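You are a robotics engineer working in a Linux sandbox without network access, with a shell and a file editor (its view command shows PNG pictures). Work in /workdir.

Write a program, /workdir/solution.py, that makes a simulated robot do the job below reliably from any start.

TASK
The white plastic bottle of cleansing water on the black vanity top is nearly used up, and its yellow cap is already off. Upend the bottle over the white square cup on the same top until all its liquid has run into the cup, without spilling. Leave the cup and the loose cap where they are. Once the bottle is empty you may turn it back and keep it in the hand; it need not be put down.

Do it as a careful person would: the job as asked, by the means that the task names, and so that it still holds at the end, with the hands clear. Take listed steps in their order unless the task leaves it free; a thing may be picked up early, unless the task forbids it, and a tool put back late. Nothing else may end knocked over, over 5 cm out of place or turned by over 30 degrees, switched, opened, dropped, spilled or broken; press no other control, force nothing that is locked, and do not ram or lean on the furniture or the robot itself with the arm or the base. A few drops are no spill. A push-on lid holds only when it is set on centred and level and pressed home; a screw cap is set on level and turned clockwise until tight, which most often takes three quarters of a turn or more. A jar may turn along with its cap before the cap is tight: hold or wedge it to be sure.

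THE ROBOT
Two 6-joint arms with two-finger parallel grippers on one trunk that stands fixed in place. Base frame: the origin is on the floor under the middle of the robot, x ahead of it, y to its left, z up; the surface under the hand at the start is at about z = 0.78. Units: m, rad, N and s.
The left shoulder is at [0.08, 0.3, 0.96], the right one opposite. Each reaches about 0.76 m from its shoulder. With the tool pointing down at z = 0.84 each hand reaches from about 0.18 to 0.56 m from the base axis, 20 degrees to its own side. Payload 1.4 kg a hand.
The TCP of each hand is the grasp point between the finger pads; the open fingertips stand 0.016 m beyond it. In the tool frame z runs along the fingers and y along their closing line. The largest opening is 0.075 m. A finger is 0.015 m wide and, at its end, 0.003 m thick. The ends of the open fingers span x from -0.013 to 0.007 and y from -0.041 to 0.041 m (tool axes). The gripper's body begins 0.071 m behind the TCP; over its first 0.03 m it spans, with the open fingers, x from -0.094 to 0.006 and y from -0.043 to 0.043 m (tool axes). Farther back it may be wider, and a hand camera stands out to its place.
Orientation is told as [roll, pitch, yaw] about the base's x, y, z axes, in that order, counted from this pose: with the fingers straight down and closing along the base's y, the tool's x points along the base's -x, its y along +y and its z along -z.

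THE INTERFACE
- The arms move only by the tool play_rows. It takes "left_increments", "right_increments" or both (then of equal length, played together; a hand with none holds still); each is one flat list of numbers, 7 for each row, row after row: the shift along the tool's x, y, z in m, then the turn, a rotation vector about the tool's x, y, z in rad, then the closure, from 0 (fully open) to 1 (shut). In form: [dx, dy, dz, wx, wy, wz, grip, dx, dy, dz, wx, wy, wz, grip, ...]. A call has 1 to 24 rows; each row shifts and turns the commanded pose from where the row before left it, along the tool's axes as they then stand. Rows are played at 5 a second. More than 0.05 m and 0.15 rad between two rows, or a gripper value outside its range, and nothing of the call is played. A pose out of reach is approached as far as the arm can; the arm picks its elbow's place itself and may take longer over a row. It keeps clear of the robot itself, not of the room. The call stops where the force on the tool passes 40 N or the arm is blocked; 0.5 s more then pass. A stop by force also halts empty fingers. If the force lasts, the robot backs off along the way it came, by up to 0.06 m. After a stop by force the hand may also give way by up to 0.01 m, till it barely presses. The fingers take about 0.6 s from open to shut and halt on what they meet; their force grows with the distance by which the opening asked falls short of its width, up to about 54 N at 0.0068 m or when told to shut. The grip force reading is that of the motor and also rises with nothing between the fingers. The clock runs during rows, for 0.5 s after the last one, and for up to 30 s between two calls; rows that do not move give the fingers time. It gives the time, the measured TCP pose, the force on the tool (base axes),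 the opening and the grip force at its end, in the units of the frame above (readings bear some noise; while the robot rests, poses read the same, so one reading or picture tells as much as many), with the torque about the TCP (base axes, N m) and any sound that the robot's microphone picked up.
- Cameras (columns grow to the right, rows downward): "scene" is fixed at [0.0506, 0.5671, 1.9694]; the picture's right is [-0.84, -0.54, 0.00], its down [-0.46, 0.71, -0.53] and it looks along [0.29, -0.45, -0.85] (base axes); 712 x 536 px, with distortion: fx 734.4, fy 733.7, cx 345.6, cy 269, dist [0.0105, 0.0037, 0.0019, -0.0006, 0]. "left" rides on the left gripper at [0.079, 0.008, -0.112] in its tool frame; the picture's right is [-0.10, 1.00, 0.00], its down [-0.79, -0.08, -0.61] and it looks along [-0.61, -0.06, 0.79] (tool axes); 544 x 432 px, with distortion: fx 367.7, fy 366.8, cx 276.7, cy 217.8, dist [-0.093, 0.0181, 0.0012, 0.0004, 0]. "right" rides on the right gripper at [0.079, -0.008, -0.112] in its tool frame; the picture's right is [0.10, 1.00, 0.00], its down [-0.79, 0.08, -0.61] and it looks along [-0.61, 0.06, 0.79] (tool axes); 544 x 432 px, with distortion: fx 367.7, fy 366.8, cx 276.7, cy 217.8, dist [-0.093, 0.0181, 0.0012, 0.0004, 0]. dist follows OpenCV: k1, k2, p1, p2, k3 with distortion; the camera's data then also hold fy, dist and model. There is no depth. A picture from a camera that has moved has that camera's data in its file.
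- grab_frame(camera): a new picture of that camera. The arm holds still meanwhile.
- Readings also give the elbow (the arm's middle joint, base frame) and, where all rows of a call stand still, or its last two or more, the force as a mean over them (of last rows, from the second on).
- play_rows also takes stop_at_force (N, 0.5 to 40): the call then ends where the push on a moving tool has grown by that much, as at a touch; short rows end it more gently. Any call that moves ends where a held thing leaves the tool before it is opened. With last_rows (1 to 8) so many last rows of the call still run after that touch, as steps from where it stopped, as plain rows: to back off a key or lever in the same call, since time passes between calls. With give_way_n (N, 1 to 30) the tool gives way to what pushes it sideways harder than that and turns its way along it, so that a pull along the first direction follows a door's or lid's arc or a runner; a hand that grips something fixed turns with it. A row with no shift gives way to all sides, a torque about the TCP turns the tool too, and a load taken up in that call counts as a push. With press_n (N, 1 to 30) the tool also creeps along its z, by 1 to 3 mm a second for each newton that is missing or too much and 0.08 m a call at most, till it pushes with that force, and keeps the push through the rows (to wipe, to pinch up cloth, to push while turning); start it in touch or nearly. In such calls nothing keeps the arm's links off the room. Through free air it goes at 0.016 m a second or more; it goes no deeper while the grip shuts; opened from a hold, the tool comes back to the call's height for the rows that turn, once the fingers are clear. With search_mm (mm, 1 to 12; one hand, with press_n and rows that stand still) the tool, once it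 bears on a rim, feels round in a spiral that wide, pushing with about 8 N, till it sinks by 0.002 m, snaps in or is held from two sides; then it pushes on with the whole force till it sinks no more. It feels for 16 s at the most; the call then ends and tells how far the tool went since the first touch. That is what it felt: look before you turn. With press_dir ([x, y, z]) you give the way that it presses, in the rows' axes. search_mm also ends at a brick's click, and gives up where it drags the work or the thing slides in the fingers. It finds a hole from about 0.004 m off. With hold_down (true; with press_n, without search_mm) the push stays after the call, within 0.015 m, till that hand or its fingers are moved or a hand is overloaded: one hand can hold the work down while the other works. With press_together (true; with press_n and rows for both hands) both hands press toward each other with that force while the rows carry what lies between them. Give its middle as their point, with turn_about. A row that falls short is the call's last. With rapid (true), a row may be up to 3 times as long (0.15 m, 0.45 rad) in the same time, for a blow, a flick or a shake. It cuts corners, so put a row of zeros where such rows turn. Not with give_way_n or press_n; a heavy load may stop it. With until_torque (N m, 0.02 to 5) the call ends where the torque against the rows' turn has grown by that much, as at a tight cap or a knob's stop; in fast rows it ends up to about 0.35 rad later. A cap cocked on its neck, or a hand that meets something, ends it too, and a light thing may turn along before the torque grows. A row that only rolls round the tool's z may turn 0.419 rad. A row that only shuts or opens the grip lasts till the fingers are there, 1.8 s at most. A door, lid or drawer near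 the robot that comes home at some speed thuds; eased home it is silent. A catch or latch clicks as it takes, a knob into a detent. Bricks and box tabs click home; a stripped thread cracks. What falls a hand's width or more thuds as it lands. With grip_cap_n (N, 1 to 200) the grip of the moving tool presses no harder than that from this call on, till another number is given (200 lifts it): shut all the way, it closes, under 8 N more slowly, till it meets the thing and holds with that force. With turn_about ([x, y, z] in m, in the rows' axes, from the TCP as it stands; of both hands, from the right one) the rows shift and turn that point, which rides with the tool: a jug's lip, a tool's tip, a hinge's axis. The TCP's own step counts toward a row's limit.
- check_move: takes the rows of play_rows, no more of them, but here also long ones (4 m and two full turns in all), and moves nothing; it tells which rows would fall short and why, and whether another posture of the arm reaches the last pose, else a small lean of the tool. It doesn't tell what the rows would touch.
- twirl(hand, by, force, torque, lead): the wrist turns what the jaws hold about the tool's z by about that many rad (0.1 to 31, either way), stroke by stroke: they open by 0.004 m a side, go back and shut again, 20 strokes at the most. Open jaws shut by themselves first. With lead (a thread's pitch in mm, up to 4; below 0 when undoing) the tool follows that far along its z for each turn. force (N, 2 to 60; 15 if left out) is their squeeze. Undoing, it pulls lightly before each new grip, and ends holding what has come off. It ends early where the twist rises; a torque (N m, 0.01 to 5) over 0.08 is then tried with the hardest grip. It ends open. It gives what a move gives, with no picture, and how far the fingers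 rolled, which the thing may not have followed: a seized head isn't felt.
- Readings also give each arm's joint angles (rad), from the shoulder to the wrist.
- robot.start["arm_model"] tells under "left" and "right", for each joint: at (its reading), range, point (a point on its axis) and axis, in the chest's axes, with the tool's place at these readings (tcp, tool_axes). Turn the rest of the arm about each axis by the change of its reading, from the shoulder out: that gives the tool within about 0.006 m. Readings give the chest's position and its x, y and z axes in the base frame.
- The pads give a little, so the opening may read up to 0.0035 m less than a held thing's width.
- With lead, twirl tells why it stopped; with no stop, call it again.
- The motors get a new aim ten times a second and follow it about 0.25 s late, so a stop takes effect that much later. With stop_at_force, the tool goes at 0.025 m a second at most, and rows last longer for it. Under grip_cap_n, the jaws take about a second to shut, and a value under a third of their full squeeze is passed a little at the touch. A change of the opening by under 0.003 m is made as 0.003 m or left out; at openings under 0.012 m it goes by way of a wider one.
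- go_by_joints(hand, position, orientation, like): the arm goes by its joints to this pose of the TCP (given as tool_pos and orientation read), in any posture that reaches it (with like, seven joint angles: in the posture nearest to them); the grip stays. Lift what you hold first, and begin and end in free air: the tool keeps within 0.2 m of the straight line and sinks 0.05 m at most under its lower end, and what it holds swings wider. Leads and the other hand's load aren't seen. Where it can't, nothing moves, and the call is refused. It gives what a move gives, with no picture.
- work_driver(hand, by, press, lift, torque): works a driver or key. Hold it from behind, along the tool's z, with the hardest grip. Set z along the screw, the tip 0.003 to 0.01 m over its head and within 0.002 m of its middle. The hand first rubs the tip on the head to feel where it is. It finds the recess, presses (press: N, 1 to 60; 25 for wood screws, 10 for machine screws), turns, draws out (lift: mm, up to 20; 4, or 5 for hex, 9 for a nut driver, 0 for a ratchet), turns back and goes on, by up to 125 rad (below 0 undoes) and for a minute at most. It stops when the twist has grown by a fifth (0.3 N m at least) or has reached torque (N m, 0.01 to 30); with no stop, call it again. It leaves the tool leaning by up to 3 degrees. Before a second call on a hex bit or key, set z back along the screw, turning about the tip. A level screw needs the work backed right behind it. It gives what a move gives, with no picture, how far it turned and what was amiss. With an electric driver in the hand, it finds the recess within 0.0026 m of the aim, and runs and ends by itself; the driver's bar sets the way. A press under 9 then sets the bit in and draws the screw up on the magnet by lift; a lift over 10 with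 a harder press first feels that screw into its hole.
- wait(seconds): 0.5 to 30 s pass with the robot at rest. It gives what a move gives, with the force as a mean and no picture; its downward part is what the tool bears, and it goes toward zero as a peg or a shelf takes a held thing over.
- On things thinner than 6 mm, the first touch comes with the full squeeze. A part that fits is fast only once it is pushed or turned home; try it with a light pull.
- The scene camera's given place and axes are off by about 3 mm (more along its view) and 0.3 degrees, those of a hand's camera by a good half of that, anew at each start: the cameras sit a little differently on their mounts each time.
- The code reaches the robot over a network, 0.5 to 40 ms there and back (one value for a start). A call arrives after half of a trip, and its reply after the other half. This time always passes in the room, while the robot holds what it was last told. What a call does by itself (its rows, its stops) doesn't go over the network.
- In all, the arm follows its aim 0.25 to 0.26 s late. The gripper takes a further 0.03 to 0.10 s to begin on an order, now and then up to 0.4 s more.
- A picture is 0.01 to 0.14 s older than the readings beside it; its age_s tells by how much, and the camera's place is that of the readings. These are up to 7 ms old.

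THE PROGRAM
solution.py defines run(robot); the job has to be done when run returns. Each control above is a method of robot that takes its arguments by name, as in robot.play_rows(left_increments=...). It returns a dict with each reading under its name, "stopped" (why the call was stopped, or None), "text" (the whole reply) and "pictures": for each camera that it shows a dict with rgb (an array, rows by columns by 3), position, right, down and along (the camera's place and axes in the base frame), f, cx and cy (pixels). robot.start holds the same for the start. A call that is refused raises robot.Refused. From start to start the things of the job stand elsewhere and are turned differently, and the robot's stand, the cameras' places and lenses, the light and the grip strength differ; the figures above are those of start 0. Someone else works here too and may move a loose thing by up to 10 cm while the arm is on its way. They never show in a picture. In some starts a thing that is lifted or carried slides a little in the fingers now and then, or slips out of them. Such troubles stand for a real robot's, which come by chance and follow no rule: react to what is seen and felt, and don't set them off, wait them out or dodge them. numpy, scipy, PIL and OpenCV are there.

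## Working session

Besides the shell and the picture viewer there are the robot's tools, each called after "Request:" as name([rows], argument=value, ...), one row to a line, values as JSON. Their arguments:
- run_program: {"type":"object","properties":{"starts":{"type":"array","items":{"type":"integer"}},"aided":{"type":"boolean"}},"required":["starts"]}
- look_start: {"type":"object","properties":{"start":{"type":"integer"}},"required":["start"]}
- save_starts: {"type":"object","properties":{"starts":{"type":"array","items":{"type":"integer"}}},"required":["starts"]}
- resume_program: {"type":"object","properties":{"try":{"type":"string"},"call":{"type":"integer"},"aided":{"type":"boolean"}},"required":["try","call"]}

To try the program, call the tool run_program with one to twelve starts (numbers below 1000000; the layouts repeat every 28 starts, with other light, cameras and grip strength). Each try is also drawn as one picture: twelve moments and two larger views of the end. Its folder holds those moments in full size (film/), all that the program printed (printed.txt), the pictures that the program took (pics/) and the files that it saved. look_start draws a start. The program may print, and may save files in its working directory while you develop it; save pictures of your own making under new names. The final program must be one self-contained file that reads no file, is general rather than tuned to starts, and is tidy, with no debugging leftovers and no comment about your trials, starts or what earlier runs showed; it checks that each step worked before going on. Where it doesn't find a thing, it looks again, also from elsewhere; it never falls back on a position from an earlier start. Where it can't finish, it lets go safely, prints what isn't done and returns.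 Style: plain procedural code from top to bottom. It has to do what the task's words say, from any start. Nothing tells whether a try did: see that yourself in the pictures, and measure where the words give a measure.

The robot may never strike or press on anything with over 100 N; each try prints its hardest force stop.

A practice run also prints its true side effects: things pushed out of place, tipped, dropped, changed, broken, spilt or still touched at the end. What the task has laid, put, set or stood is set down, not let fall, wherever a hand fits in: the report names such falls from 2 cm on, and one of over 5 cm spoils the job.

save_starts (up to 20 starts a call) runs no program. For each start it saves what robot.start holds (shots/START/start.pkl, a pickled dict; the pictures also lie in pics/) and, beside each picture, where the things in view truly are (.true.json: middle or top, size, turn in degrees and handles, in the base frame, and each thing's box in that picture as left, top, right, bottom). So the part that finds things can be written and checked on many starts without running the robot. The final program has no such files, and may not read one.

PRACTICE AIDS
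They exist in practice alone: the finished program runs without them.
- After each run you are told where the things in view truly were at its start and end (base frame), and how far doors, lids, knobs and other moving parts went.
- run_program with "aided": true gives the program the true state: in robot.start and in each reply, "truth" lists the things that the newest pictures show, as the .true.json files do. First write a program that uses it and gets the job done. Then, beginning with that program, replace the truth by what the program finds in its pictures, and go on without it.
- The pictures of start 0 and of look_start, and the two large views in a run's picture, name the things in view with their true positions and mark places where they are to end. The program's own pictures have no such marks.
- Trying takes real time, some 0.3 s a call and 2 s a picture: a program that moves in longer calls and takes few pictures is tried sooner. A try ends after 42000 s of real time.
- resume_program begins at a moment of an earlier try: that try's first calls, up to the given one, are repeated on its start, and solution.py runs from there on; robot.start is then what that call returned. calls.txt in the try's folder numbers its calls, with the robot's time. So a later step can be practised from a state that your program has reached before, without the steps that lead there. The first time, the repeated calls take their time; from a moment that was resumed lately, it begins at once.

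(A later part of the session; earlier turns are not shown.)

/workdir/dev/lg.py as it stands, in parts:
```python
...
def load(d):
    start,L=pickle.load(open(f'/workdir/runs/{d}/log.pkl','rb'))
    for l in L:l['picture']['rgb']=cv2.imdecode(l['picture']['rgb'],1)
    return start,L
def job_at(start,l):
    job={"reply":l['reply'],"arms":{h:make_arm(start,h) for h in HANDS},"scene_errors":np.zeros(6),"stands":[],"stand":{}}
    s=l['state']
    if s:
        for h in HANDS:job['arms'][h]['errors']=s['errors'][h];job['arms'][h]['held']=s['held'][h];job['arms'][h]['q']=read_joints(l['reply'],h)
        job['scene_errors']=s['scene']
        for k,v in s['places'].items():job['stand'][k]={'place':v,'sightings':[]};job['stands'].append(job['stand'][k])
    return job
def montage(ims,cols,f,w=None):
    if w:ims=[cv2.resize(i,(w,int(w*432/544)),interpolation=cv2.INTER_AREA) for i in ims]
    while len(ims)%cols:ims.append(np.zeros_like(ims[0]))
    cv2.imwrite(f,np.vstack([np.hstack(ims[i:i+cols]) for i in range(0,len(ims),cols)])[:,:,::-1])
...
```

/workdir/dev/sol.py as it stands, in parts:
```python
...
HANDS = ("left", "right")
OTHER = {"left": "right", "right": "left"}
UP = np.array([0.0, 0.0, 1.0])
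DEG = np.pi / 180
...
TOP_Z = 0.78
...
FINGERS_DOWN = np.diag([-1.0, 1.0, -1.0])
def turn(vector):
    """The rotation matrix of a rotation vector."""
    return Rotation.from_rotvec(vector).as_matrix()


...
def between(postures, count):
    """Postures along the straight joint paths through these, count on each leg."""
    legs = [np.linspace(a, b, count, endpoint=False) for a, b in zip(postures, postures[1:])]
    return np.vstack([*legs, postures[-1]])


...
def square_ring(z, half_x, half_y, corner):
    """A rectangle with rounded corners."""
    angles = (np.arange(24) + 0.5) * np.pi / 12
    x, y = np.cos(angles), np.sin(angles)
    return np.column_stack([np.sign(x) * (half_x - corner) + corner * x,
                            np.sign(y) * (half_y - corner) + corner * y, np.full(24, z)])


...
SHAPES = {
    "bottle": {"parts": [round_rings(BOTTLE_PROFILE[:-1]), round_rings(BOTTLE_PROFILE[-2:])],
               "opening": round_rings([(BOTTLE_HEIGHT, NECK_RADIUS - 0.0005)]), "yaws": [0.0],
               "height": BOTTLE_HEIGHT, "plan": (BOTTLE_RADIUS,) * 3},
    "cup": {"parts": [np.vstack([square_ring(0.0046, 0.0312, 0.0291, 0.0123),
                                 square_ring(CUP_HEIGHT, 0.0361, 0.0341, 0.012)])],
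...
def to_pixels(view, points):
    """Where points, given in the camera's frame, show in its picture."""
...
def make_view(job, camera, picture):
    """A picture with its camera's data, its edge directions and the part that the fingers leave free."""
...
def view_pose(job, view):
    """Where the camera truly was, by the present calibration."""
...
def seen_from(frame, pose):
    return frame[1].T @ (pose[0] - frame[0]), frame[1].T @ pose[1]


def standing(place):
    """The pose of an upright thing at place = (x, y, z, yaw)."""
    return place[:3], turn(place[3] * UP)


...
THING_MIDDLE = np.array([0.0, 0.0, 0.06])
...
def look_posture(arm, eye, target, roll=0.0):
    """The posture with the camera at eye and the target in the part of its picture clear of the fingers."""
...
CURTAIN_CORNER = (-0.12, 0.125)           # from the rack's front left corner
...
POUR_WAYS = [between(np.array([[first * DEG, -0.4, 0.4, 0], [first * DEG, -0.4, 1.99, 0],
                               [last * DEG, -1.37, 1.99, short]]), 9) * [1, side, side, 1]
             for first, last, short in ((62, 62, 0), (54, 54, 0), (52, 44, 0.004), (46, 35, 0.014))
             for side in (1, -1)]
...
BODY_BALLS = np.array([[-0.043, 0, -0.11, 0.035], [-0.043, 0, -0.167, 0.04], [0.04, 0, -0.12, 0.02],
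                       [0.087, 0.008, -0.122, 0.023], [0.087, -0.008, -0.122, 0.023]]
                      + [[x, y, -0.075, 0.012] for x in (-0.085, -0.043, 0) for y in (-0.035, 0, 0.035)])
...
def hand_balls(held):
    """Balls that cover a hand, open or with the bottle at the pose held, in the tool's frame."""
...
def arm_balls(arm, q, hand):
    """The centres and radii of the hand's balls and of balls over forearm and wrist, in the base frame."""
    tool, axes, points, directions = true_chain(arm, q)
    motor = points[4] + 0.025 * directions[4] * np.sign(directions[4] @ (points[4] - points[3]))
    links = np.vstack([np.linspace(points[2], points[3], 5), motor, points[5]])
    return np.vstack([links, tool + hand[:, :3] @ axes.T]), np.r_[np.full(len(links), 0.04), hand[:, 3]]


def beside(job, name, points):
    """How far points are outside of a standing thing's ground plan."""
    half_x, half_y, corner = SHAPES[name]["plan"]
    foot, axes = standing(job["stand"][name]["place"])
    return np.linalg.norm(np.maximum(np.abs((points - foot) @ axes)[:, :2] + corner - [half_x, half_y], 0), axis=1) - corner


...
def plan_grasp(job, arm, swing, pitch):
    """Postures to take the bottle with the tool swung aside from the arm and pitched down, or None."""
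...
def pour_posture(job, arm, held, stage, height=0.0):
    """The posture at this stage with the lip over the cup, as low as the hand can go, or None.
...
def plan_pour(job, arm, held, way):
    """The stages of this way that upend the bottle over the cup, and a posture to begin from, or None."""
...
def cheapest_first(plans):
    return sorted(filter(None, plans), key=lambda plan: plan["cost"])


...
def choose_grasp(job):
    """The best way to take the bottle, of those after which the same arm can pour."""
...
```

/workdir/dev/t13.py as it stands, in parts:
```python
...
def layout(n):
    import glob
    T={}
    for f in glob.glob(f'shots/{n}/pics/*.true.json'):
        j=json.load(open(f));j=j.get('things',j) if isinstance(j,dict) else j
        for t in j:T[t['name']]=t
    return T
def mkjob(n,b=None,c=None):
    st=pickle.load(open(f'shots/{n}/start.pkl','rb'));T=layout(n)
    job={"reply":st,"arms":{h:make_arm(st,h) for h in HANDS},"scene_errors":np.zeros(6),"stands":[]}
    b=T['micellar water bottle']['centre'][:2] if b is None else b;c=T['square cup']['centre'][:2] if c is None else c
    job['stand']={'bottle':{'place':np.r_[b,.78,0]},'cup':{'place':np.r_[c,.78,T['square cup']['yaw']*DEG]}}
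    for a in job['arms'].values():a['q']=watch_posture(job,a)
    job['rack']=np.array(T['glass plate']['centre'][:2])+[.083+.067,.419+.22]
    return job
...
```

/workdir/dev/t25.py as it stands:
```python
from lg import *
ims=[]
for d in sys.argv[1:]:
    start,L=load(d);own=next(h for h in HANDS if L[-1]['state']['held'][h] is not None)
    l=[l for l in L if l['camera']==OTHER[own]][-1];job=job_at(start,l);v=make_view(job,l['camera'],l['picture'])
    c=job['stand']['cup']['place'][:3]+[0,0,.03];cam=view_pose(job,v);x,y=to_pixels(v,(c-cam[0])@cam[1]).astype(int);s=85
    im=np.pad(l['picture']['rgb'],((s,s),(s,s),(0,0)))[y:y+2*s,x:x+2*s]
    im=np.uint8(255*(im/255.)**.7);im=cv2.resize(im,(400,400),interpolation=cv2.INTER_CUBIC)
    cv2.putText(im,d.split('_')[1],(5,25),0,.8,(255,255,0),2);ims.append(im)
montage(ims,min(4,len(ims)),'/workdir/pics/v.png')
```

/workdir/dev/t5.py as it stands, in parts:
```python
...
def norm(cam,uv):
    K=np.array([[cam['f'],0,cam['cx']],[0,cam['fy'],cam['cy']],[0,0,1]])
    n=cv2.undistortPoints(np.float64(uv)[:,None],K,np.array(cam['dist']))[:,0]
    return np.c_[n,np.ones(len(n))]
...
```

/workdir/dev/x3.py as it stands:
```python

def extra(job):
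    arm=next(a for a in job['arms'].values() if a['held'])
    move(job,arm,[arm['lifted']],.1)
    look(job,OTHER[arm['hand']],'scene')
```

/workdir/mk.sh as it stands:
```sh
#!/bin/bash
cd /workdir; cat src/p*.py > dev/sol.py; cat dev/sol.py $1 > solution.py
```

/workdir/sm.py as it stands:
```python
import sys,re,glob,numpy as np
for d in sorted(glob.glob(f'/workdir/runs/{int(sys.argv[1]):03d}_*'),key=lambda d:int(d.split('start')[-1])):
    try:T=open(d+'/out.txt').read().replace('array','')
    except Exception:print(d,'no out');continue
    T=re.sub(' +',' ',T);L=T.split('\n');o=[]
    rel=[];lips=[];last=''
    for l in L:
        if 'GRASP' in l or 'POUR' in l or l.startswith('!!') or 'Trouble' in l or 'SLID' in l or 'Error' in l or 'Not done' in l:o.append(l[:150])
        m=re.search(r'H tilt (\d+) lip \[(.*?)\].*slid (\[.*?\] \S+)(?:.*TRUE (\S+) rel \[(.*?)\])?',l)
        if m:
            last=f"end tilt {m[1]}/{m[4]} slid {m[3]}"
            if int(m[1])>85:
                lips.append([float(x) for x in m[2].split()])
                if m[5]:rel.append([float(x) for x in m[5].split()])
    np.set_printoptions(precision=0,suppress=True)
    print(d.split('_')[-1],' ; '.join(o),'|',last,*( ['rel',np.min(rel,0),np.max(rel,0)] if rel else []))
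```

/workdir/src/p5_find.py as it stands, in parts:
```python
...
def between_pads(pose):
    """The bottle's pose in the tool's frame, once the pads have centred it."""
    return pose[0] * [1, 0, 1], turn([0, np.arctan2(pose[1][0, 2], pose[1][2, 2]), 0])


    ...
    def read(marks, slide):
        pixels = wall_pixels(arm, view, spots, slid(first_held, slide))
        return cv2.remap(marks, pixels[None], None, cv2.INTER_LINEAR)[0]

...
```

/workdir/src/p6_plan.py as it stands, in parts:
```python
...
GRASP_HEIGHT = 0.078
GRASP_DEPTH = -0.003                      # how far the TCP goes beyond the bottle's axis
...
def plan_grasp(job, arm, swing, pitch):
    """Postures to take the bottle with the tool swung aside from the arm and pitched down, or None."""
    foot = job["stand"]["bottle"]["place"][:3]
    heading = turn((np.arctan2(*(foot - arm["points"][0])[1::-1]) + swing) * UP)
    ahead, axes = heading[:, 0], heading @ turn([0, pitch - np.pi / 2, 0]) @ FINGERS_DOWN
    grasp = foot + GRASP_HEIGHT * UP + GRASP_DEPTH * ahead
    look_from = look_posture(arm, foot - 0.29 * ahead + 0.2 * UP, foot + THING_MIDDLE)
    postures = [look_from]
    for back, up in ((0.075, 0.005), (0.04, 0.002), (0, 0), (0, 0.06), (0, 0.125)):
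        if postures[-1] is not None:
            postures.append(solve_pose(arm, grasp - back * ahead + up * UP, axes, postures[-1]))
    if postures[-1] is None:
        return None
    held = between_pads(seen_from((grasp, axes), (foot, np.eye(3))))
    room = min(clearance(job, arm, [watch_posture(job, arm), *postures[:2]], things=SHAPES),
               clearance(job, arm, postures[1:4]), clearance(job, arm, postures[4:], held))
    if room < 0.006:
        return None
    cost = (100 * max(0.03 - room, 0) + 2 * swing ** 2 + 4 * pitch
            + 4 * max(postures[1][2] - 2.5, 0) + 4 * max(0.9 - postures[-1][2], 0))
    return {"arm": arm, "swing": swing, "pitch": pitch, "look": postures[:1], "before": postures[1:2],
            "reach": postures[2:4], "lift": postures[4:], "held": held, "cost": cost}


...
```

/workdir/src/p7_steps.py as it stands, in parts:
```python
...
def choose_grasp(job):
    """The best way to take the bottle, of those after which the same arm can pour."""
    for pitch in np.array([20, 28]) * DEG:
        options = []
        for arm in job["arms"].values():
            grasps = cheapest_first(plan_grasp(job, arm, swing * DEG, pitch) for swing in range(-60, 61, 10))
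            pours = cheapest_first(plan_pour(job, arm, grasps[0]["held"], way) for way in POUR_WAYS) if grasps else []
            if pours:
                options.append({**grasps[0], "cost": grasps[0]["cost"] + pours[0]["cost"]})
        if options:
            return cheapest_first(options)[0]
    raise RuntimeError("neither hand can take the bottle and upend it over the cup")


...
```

```bash
cd /workdir && python sm.py 17 | cut -c1-600; grep -E "H tilt|settled" runs/017_start44/out.txt | cut -c1-170; cd dev && python t25.py 017_start44 014_start44
```

```text
start44 !! choose_grasp RuntimeError('neither hand can take the bottle and upend it over the cup') ; PRINT Trouble: neither hand can take the bottle and upend it over the cup ; !! choose_grasp RuntimeError('neither hand can take the bottle and upend it over the cup') ; PRINT Trouble: neither hand can take the bottle and upend it over the cup ; [63 t95] GRASP left -40 20 8.9 ; [91 t144] POUR [ 62. -22.9 33. 0. ] [ 62. -78.5 114. 0. ] 18 ; [118 t180] H tilt 103 lip [ 0.9 -4.9 7.7] miss 1.1 slid [-3.4 2.4] 1.3 fit 0.87 w 44.9 SLID TRUE 101 rel [0.3 1.2 0.9] | end tilt 150/150 slid [-3.7 2.3] 0.5 
  settled [ 0.2  0.6 -0.9]
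  settled [-1.8 -0.5 -1.2]
  settled [-0.4 -1.2  0.6]
[86 t136] H tilt 1 lip [ 96.3  45.7 154. ] miss 6.6 slid [-0.2  0.2] -0.2 fit 0.95 w 44.9  TRUE 1 rel [ 0.3 -1.3  2.2]
  settled [1.  1.5 1.6]
[91 t144] H tilt 63 lip [ -4.9  -0.7 139.9] miss 2.4 slid [-0.2  0.2] -0.2 fit 0.92 w 44.9  TRUE 62 rel [ 0.8 -1.   0.7]
[94 t150] H tilt 63 lip [-5.1 -2.2 59.8] miss 2.2 slid [-0.2  0.2] -0.1 fit 0.91 w 44.9  TRUE 63 rel [-0.4 -0.8  0.1]
[97 t154] H tilt 69 lip [-6.7 -3.3 48.4] miss 3.9 slid [-0.2  0.2] -0.1 fit 0.90 w 44.9  TRUE 69 rel [-1.2 -1.5 -1.1]
[100 t157] H tilt 75 lip [-5.  -3.8 46.7] miss 0.9 slid [-0.2  0.2] -0.1 fit 0.90 w 44.9  TRUE 74 rel [ 0.2 -0.6  0.9]
[103 t161] H tilt 81 lip [-7.1 -4.  32.2] miss 3.8 slid [-0.2  0.2] -0.1 fit 0.90 w 44.9  TRUE 80 rel [-0.8 -1.1 -0.2]
[106 t165] H tilt 86 lip [-2.8 -5.7 29.6] miss 3.2 slid [-0.2  0.2] -0.1 fit 0.90 w 44.9  TRUE 85 rel [0.2 0.5 0.5]
[109 t168] H tilt 91 lip [-4.3 -6.8 20. ] miss 1.0 slid [-0.2  0.2] -0.1 fit 0.90 w 44.9  TRUE 90 rel [-0.8 -0.7 -0. ]
[112 t172] H tilt 95 lip [-4.3 -6.1 14.7] miss 3.2 slid [-0.2  0.2] -0.1 fit 0.90 w 44.9  TRUE 94 rel [-0.8  1.1 -0.2]
[115 t176] H tilt 98 lip [-1.5 -5.9 15.5] miss 1.1 slid [-0.2  0.2] -0.1 fit 0.89 w 44.9  TRUE 98 rel [0.9 1.8 0.4]
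[118 t180] H tilt 103 lip [ 0.9 -4.9  7.7] miss 1.1 slid [-3.4  2.4] 1.3 fit 0.87 w 44.9 SLID TRUE 101 rel [0.3 1.2 0.9]
[121 t183] H tilt 108 lip [ 1.  -8.4 10.8] miss 3.4 slid [-3.5  2.4] 1.0 fit 0.88 w 44.9  TRUE 107 rel [-0.3  1.1  0.8]
[124 t186] H tilt 113 lip [-0.6 -7.3  8. ] miss 1.0 slid [-3.5  2.4] 1.0 fit 0.88 w 44.9  TRUE 112 rel [-0.   0.9  0.4]
[127 t189] H tilt 118 lip [ 0.5 -6.8 13.4] miss 3.6 slid [-3.5  2.4] 1.0 fit 0.89 w 44.9  TRUE 117 rel [-0.5  1.7  0.2]
[130 t192] H tilt 123 lip [-0.4 -5.  12.9] miss 2.4 slid [-3.6  2.3] 0.7 fit 0.90 w 44.9  TRUE 122 rel [-0.1  2.3  0.8]
[133 t195] H tilt 128 lip [-1.7 -4.6 19.1] miss 1.8 slid [-3.6  2.3] 0.5 fit 0.90 w 44.9  TRUE 128 rel [-0.6  2.6  0.6]
[136 t198] H tilt 134 lip [-2.5 -4.5 26.7] miss 2.4 slid [-3.7  2.3] 0.5 fit 0.90 w 44.9  TRUE 133 rel [-1.5  2.1 -0.3]
[139 t201] H tilt 140 lip [-1.2 -4.9 37.6] miss 2.7 slid [-3.7  2.3] 0.5 fit 0.90 w 44.9  TRUE 139 rel [-1.2  1.8  0.8]
[142 t204] H tilt 145 lip [-1.2 -3.5 38.8] miss 1.9 slid [-3.7  2.3] 0.5 fit 0.90 w 44.9  TRUE 144 rel [-0.7  2.5  0.6]
[145 t207] H tilt 150 lip [-0.4 -3.4 45.3] miss 0.8 slid [-3.7  2.3] 0.5 fit 0.89 w 44.9  TRUE 150 rel [-1.7  2.8  0.2]
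[147 t216] H tilt 150 lip [-0.4 -3.4 45.3] miss 0.8 slid [-3.7  2.3] 0.5 fit 0.89 w 44.9  TRUE 150 rel [-1.7  2.8  0.2]
```

View /workdir/runs/017_start44/film.png

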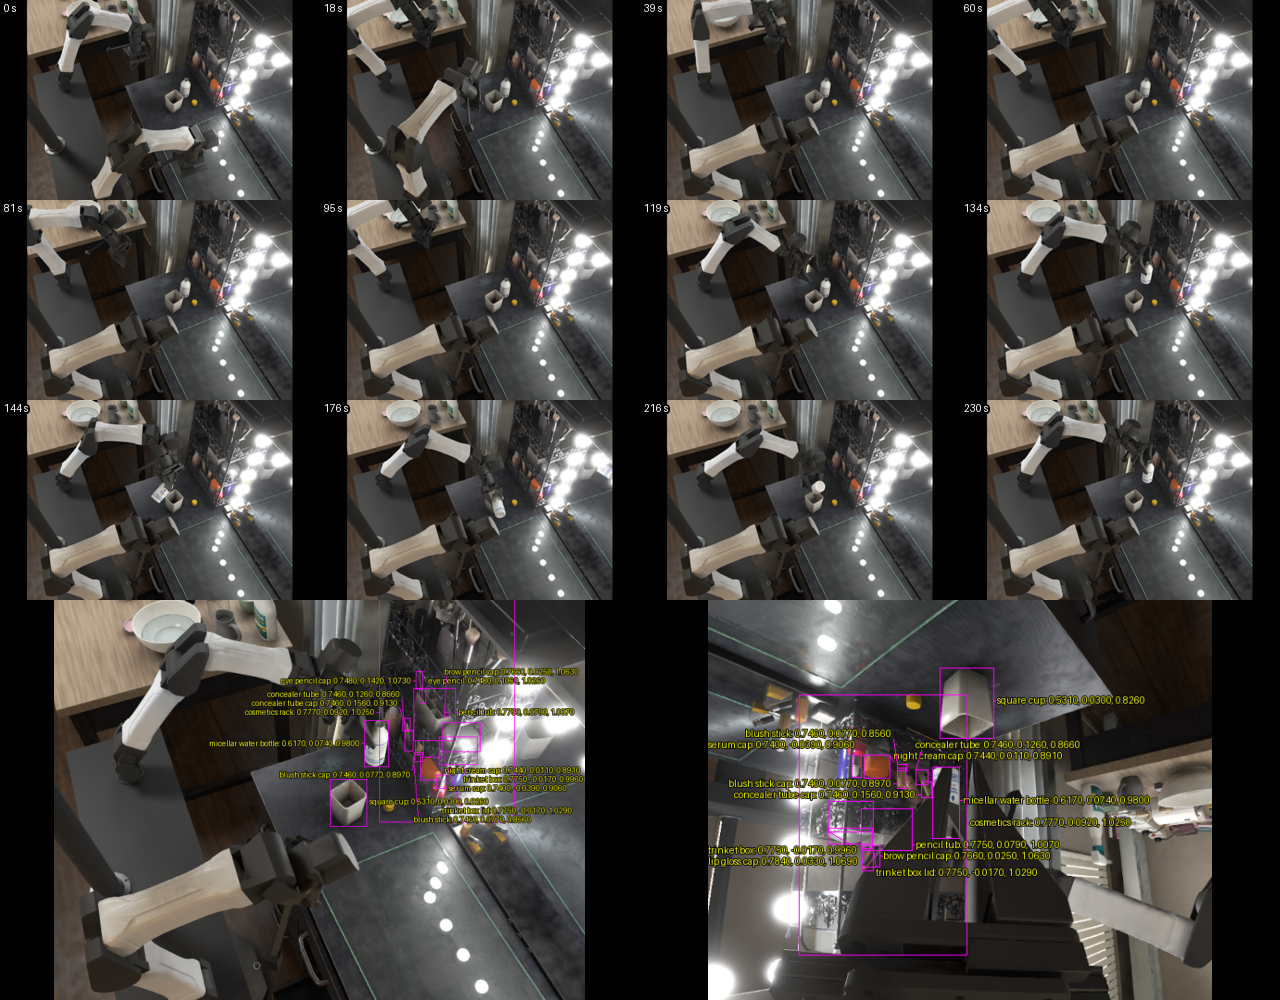

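View /workdir/pics/v.png

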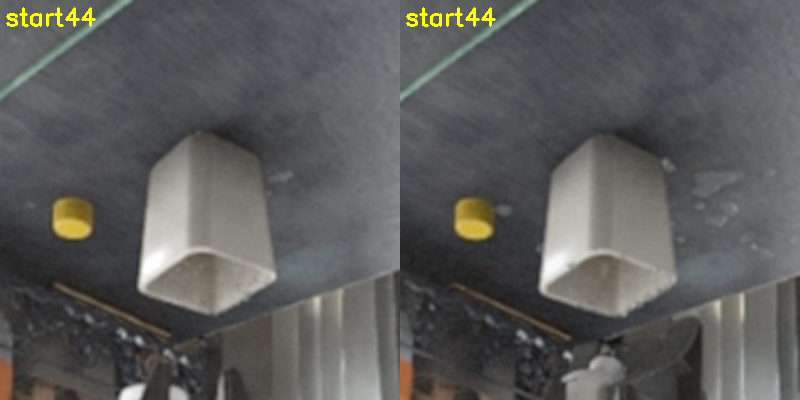

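```bash
cd /workdir && grep -E "rack|adjust" runs/017_start44/out.txt | head -8 | cut -c1-200; cat > dev/t40.py <<'E'
import sys;sys.path.insert(0,'/workdir/dev')
from t13 import *
import sol
def parts(job,arm,postures,held=None,things=('cup',)):
    other = job["arms"][OTHER[arm["hand"]]]
    others, other_radii = arm_balls(other, other["q"], BODY_BALLS)
    hand, rooms = hand_balls(held), []
    for q in between(postures, 5):
        centres, radii = arm_balls(arm, q, hand)
        gaps = [centres[:, 2] - TOP_Z, (cdist(centres, others) - other_radii).min(axis=1) - 0.06,
                job["rack"][0] - centres[:, 0],
                np.linalg.norm(np.maximum(job["rack"] + CURTAIN_CORNER - centres[:, :2], 0), axis=1)]
        for name in things:
            above = centres[:, 2] - TOP_Z - SHAPES[name]["height"]
            gaps.append(np.hypot(np.maximum(beside(job, name, centres), 0), np.maximum(above, 0)))
        rooms.append(np.array(gaps)-radii)
    R=np.array(rooms);i=np.unravel_index(R.argmin(),R.shape)
    LOG.append(f"{['top','arm','rack','curt',*things][i[1]]}{R.min()*1e3:.0f}b{i[2]}@{i[0]}")
    return R.min()
sol.clearance=parts
job=mkjob(int(sys.argv[1]));print(job['rack'])
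for h,arm in job['arms'].items():
  for pitch in (20,28):
    for s in range(-70,71,10):
        LOG=[];p=plan_grasp(job,arm,s*DEG,pitch*DEG)
        if LOG:print(h,pitch,s,LOG,p and round(p['cost'],1))
E
python dev/t40.py 16
```

```text
  adjust {'bottle': array([-0.7, -0.1]), 'cup': array([1.6, 0.6])} 0.7s
rack [707.5 224.3] {'left': array([-0.3,  0.2,  0.2,  0.5, -0.6,  1. ]), 'right': array([-0.4,  0.2,  0.1, -0.8, -0.7,  1.2])}
  adjust {'bottle': array([-0. , -0.3]), 'cup': array([2.3, 0.3])} 1.3s
rack [709.4 225.9] {'left': array([-0.4,  0.3,  0.2,  0.4, -0.7,  1. ]), 'right': array([-0.6,  0.4,  0.1, -1. , -0.7,  1.1])}
  adjust {'bottle': array([0.8, 0.2]), 'cup': array([2.8, 0.8])} 2.4s
rack [711.1 223.8] {'left': array([-0.5,  0.3,  0.1,  0.4, -0.7,  0.9]), 'right': array([-0.6,  0.5,  0.1, -1. , -0.8,  1. ])}
  adjust {'bottle': array([0.9, 0.1]), 'cup': array([2.4, 0.7])} 2.2s
  adjust {'bottle': array([ 0.9, -0.3]), 'cup': array([2.3, 0.5])} 2.8s
[0.71 0.23]
left 20 -50 ['curt9b5@5', 'top15b10@10', 'cup36b76@0'] 5.0
left 20 -40 ['top20b10@10', 'cup8b103@10', 'cup37b75@0'] 4.6
left 20 -30 ['top20b10@10', 'cup4b112@10', 'cup36b75@0'] None
left 20 -20 ['top20b10@10', 'cup0b103@8', 'cup37b74@0'] None
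left 20 -10 ['cup10b95@10', 'cup0b103@5', 'cup36b74@0'] None
left 20 0 ['cup0b95@10', 'cup0b95@0', 'cup37b73@0'] None
left 20 10 ['cup0b95@9', 'cup-0b18@10', 'cup30b11@0'] None
left 20 20 ['cup0b95@9', 'cup-0b18@10', 'cup10b11@0'] None
left 20 30 ['cup0b96@9', 'cup-12b9@10', 'cup-5b11@0'] None
left 20 40 ['cup0b96@9', 'cup-20b9@10', 'cup-8b11@0'] None
left 20 50 ['cup0b104@10', 'cup-20b9@10', 'cup-13b11@0'] None
left 28 -50 ['curt9b5@5', 'cup15b103@10', 'cup36b76@0'] 5.9
left 28 -40 ['curt30b5@5', 'cup8b103@10', 'cup37b75@0'] 5.2
left 28 -30 ['cup34b95@10', 'cup4b103@9', 'cup36b75@0'] None
left 28 -20 ['cup22b95@10', 'cup0b103@8', 'cup37b74@0'] None
left 28 -10 ['cup10b95@10', 'cup0b103@5', 'cup36b74@0'] None
left 28 0 ['cup0b95@10', 'cup0b95@0', 'cup37b73@0'] None
left 28 10 ['cup0b96@9', 'cup0b95@0', 'cup37b73@0'] None
left 28 20 ['cup0b96@9', 'cup0b95@0', 'cup21b11@0'] None
left 28 30 ['cup0b96@9', 'cup-10b9@10', 'cup11b11@0'] None
left 28 40 ['cup0b96@9', 'cup-13b9@10', 'cup9b11@0'] None
left 28 50 ['cup0b104@10', 'cup-13b9@10', 'cup6b11@0'] None
right 20 -30 ['cup0b95@9', 'cup-3b9@10', 'cup1b11@0'] None
right 20 -20 ['cup0b95@9', 'cup-20b9@10', 'cup-7b11@0'] None
right 20 -10 ['cup0b105@9', 'cup-20b9@10', 'cup-11b11@0'] None
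right 20 0 ['cup0b30@10', 'cup-20b9@9', 'cup-15b11@0'] None
right 20 10 ['cup0b22@9', 'cup-17b9@10', 'cup-13b10@0'] None
right 20 20 ['cup0b22@9', 'cup-0b20@10', 'cup4b10@0'] None
right 20 30 ['cup0b22@9', 'cup-0b20@10', 'cup23b10@0'] None
right 28 -20 ['cup0b96@9', 'cup-13b9@10', 'cup9b11@0'] None
right 28 -10 ['cup0b96@9', 'cup-13b9@10', 'cup7b11@0'] None
right 28 0 ['cup0b30@10', 'cup-14b11@10', 'cup5b11@0'] None
right 28 10 ['cup0b22@9', 'cup-13b9@10', 'cup6b10@0'] None
right 28 20 ['cup0b22@9', 'cup0b21@0', 'cup17b10@0'] None
```

```bash
cd /workdir && python - <<'E'
import sys;sys.path.insert(0,'dev')
from lg import *
np.set_printoptions(precision=1,suppress=True,linewidth=200)
start,L=load('017_start44')
P=pickle.load(open('runs/017_start44/plays.pkl','rb'))
print({(tuple(l['truth']['cup']['centre']),l['truth']['cup']['yaw']) for l in L if l['truth']['cup']})
for p in P:
    if 105<p['n']<125:print(p['n'],p['force'],p['w'])
sys.path.insert(0,'dev')
from t13 import layout
D=[]
for n in range(28):
    T=layout(n);b,c,g=[np.array(T[k]['centre'][:2]) for k in('micellar water bottle','square cup','glass plate')]
    D.append(np.r_[np.linalg.norm(b-c),b-g,c-g]*1e3)
D=np.array(D);print(np.sort(D[:,0]));print(D.min(0),D.max(0))
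E
cat > dev/t41.py <<'E'
import sys;sys.path.insert(0,'/workdir/dev')
from t13 import *
rng=np.random.default_rng(int(sys.argv[1]));bad=0;N=0;t=time.time()
for n in range(28):
  for k in range(int(sys.argv[2])):
    job=mkjob(n);S=job['stand']
    while 1:
        name=rng.choice(['bottle','cup']);a=rng.uniform(0,6.3);d=rng.uniform(.03,.1)*np.array([np.cos(a),np.sin(a)]);p=S[name]['place'][:2]+d
        o=S['cup' if name=='bottle' else 'bottle']['place'][:2];r=job['rack']
        if np.linalg.norm(p-o)>.085 and r[0]-.33<p[0]<r[0]-.05 and r[1]-.38<p[1]<r[1]-.02:break
    S[name]['place'][:2]=p;N+=1
    try:g=choose_grasp(job)
    except RuntimeError:
        bad+=1;held=between_pads(seen_from((np.array([-.003,0,.078]),turn([0,20*DEG-np.pi/2,0])@FINGERS_DOWN),(np.zeros(3),np.eye(3))))
        print(n,name,'b',S['bottle']['place'][:2],'c',S['cup']['place'][:2],'rack',job['rack'],'dist %.3f'%np.linalg.norm(p-o),{h:(len(cheapest_first(plan_grasp(job,a,s*DEG,20*DEG) for s in range(-60,61,10))),len(cheapest_first(plan_pour(job,a,held,w) for w in POUR_WAYS))) for h,a in job['arms'].items()},flush=True)
print(bad,N,(time.time()-t)/N)
E
(OMP_NUM_THREADS=1 python dev/t41.py 0 2 > /tmp/a.txt & OMP_NUM_THREADS=1 python dev/t41.py 1 2 > /tmp/b.txt; wait); cat /tmp/a.txt /tmp/b.txt
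```

```text
{((0.531, 0.03, 0.826), -166.0)}
107 [-4.0, 1.8, 1.1] 0.0449
110 [-0.1, -0.6, 1.3] 0.0449
113 [-4.0, 0.5, 0.0] 0.0449
116 [-3.1, 0.9, 2.0] 0.0449
119 [-1.4, 0.3, 0.1] 0.0449
122 [-1.7, -0.2, 0.5] 0.0449
[100.85 102.11 119.02 119.85 124.6  148.69 149.82 150.08 160.64 161.45 161.76 164.48 166.09 174.62 175.91 180.57 181.1  198.88 201.53 210.3  211.26 216.06 218.22 227.77
 231.04 240.47 258.51 278.96]
[ 100.85 -169.    340.   -172.    407.  ] [278.96  75.   507.    78.   614.  ]
3 cup b [ 0.5  -0.09] c [0.73 0.08] rack [0.81 0.18] dist 0.289 {'left': (9, 0), 'right': (13, 0)}
7 cup b [ 0.51 -0.03] c [0.7 0.1] rack [0.76 0.18] dist 0.233 {'left': (11, 0), 'right': (13, 0)}
10 cup b [ 0.62 -0.06] c [0.68 0.04] rack [0.91 0.23] dist 0.118 {'left': (6, 0), 'right': (11, 0)}
10 bottle b [ 0.68 -0.08] c [0.62 0.06] rack [0.91 0.23] dist 0.151 {'left': (0, 6), 'right': (8, 0)}
12 cup b [ 0.51 -0.04] c [0.67 0.  ] rack [0.76 0.18] dist 0.166 {'left': (10, 0), 'right': (13, 0)}
27 bottle b [0.56 0.01] c [0.48 0.04] rack [0.76 0.18] dist 0.087 {'left': (0, 8), 'right': (0, 8)}
6 56 1.524049767426082
3 cup b [ 0.5  -0.09] c [0.73 0.07] rack [0.81 0.18] dist 0.282 {'left': (9, 0), 'right': (13, 0)}
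5 bottle b [0.74 0.03] c [ 0.5  -0.01] rack [0.81 0.13] dist 0.240 {'left': (0, 8), 'right': (0, 8)}
7 cup b [ 0.51 -0.03] c [0.71 0.15] rack [0.76 0.18] dist 0.265 {'left': (11, 0), 'right': (13, 0)}
10 cup b [ 0.62 -0.06] c [0.7  0.06] rack [0.91 0.23] dist 0.143 {'left': (8, 0), 'right': (11, 0)}
16 bottle b [0.63 0.  ] c [0.53 0.03] rack [0.71 0.23] dist 0.098 {'left': (0, 8), 'right': (0, 8)}
5 56 1.4283602918897356
```

```bash
cd /workdir && python - <<'E'
p='src/p6_plan.py';s=open(p).read()
old=s[s.index('    foot = job["stand"]["bottle"]["place"][:3]\n    heading'):s.index('    for back, up in ((0.075')]
new='''    foot = job["stand"]["bottle"]["place"][:3]
    bearing = np.arctan2(*(foot - arm["points"][0])[1::-1])
    heading = turn((bearing + swing) * UP)
    ahead, axes = heading[:, 0], heading @ turn([0, pitch - np.pi / 2, 0]) @ FINGERS_DOWN
    grasp = foot + GRASP_HEIGHT * UP + GRASP_DEPTH * ahead
    eye = foot + turn((bearing + np.clip(swing, -0.6, 0.6)) * UP) @ [-0.29, 0, 0.2]
    postures = [look_posture(arm, eye, foot + THING_MIDDLE)]
'''
s=s.replace(old,new).replace('''    if room < 0.006:
        return None
    cost = (100 * max(0.03 - room, 0) + 2''','''    if room < 0.003:
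        return None
    cost = (100 * max(0.03 - room, 0) + 300 * max(0.012 - room, 0) + 2''')
open(p,'w').write(s)
p='src/p7_steps.py';s=open(p).read()
s=s.replace('range(-60, 61, 10)','range(-70, 71, 5)').replace('np.array([20, 28])','np.array([20, 28, 36])')
open(p,'w').write(s)
E
./mk.sh; sed -i 's/range(-70,71,10)/range(-70,-29,5)/' dev/t40.py; python dev/t40.py 16 | head -20
(OMP_NUM_THREADS=1 python dev/t41.py 0 2 > /tmp/a.txt & OMP_NUM_THREADS=1 python dev/t41.py 1 2 > /tmp/b.txt; wait); cat /tmp/a.txt /tmp/b.txt
```

```text
[0.71 0.23]
left 20 -60 ['curt16b8@10', 'top15b11@10', 'rack18b5@2'] 6.4
left 20 -55 ['top20b11@10', 'top15b10@10', 'cup37b76@0'] 4.7
left 20 -50 ['top20b11@10', 'top15b10@10', 'cup36b76@0'] 4.4
left 20 -45 ['top20b11@10', 'cup11b103@10', 'cup37b76@0'] 4.7
left 20 -40 ['top20b10@10', 'cup8b103@10', 'cup37b75@0'] 5.8
left 20 -35 ['top20b10@10', 'cup6b103@10', 'cup36b75@0'] 6.5
left 20 -30 ['top20b10@10', 'cup4b112@10', 'cup36b75@0'] 6.9
left 28 -55 ['curt31b10@10', 'cup18b111@10', 'rack26b5@2'] 6.6
left 28 -50 ['top40b11@10', 'cup15b103@10', 'cup36b76@0'] 5.4
left 28 -45 ['top40b11@10', 'cup11b103@10', 'cup36b76@0'] 5.4
left 28 -40 ['top40b11@10', 'cup8b103@10', 'cup37b75@0'] 6.5
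left 28 -35 ['cup40b95@10', 'cup6b103@10', 'cup36b75@0'] 7.1
left 28 -30 ['cup34b95@10', 'cup4b103@9', 'cup36b75@0'] 7.4
right 20 -35 ['cup0b96@9', 'cup-0b18@10', 'cup9b11@0'] None
right 20 -30 ['cup0b95@9', 'cup-3b9@10', 'cup1b11@0'] None
3 cup b [ 0.5  -0.09] c [0.73 0.08] rack [0.81 0.18] dist 0.289 {'left': (13, 0), 'right': (13, 0)}
7 cup b [ 0.51 -0.03] c [0.7 0.1] rack [0.76 0.18] dist 0.233 {'left': (13, 0), 'right': (13, 0)}
10 cup b [ 0.62 -0.06] c [0.68 0.04] rack [0.91 0.23] dist 0.118 {'left': (7, 0), 'right': (11, 0)}
10 bottle b [ 0.68 -0.08] c [0.62 0.06] rack [0.91 0.23] dist 0.151 {'left': (0, 6), 'right': (8, 0)}
12 cup b [ 0.51 -0.04] c [0.67 0.  ] rack [0.76 0.18] dist 0.166 {'left': (13, 0), 'right': (13, 0)}
27 bottle b [0.56 0.01] c [0.48 0.04] rack [0.76 0.18] dist 0.087 {'left': (0, 8), 'right': (0, 8)}
6 56 1.881167812006814
3 cup b [ 0.5  -0.09] c [0.73 0.07] rack [0.81 0.18] dist 0.282 {'left': (13, 0), 'right': (13, 0)}
5 bottle b [0.74 0.03] c [ 0.5  -0.01] rack [0.81 0.13] dist 0.240 {'left': (0, 8), 'right': (0, 8)}
7 cup b [ 0.51 -0.03] c [0.71 0.15] rack [0.76 0.18] dist 0.265 {'left': (13, 0), 'right': (13, 0)}
10 cup b [ 0.62 -0.06] c [0.7  0.06] rack [0.91 0.23] dist 0.143 {'left': (8, 0), 'right': (11, 0)}
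4 56 1.752903742449624
```

```bash
cd /workdir && cat dev/sol.py dev/dbg.py dev/x3.py > solution.py; cat > dev/t42.py <<'E'
from lg import *
import glob
ims=[]
runs=[d.split('/')[-1] for a in sys.argv[1:] for d in sorted(glob.glob(f'/workdir/runs/{a}*'),key=lambda d:int(d.split('start')[-1]))]
for d in runs:
  try:
    start,L=load(d);own=next(h for h in HANDS if L[-1]['state']['held'][h] is not None)
    W=[l for l in L if l['camera']==OTHER[own] and l['state'] and l['state']['held'][own] is not None]
    l=W[-1];job=job_at(start,l);v=make_view(job,l['camera'],l['picture'])
    c=job['stand']['cup']['place'][:3];cam=view_pose(job,v);s=150
    g=(np.arange(2*s)-s)*.001;X,Y=np.meshgrid(g,g);P=np.dstack([c[0]-Y,c[1]-X,X*0+.78]);px=np.float32(to_pixels(v,(P-cam[0])@cam[1]))
    a,b=[cv2.remap(cv2.GaussianBlur(np.log(np.float32(w['picture']['rgb']).mean(2)+10),(0,0),.7),px,None,cv2.INTER_LINEAR) for w in(W[0],l)]
    D=b-a;D-=cv2.GaussianBlur(D,(0,0),12)
    im=np.uint8(np.clip(128+D*700,0,255));im=np.dstack([im]*3)
    q=pour_posture(job,job['arms'][own],job['arms'][own]['held'],POUR_WAYS[0][9]*[1,1,1,1])
    cv2.polylines(im,[np.int32(np.round(s-(square_ring(0,.0361,.0341,.012)@standing(job['stand']['cup']['place'])[1].T)[:,1::-1]*1e3))],1,(255,0,0))
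    cv2.putText(im,d.replace('start','')+own[0],(3,15),0,.5,(255,255,0),1);ims.append(im)
  except Exception as e:print(d,repr(e))
montage(ims,min(4,len(ims)),'/workdir/pics/v.png')
E
```

```text
(no output)
```

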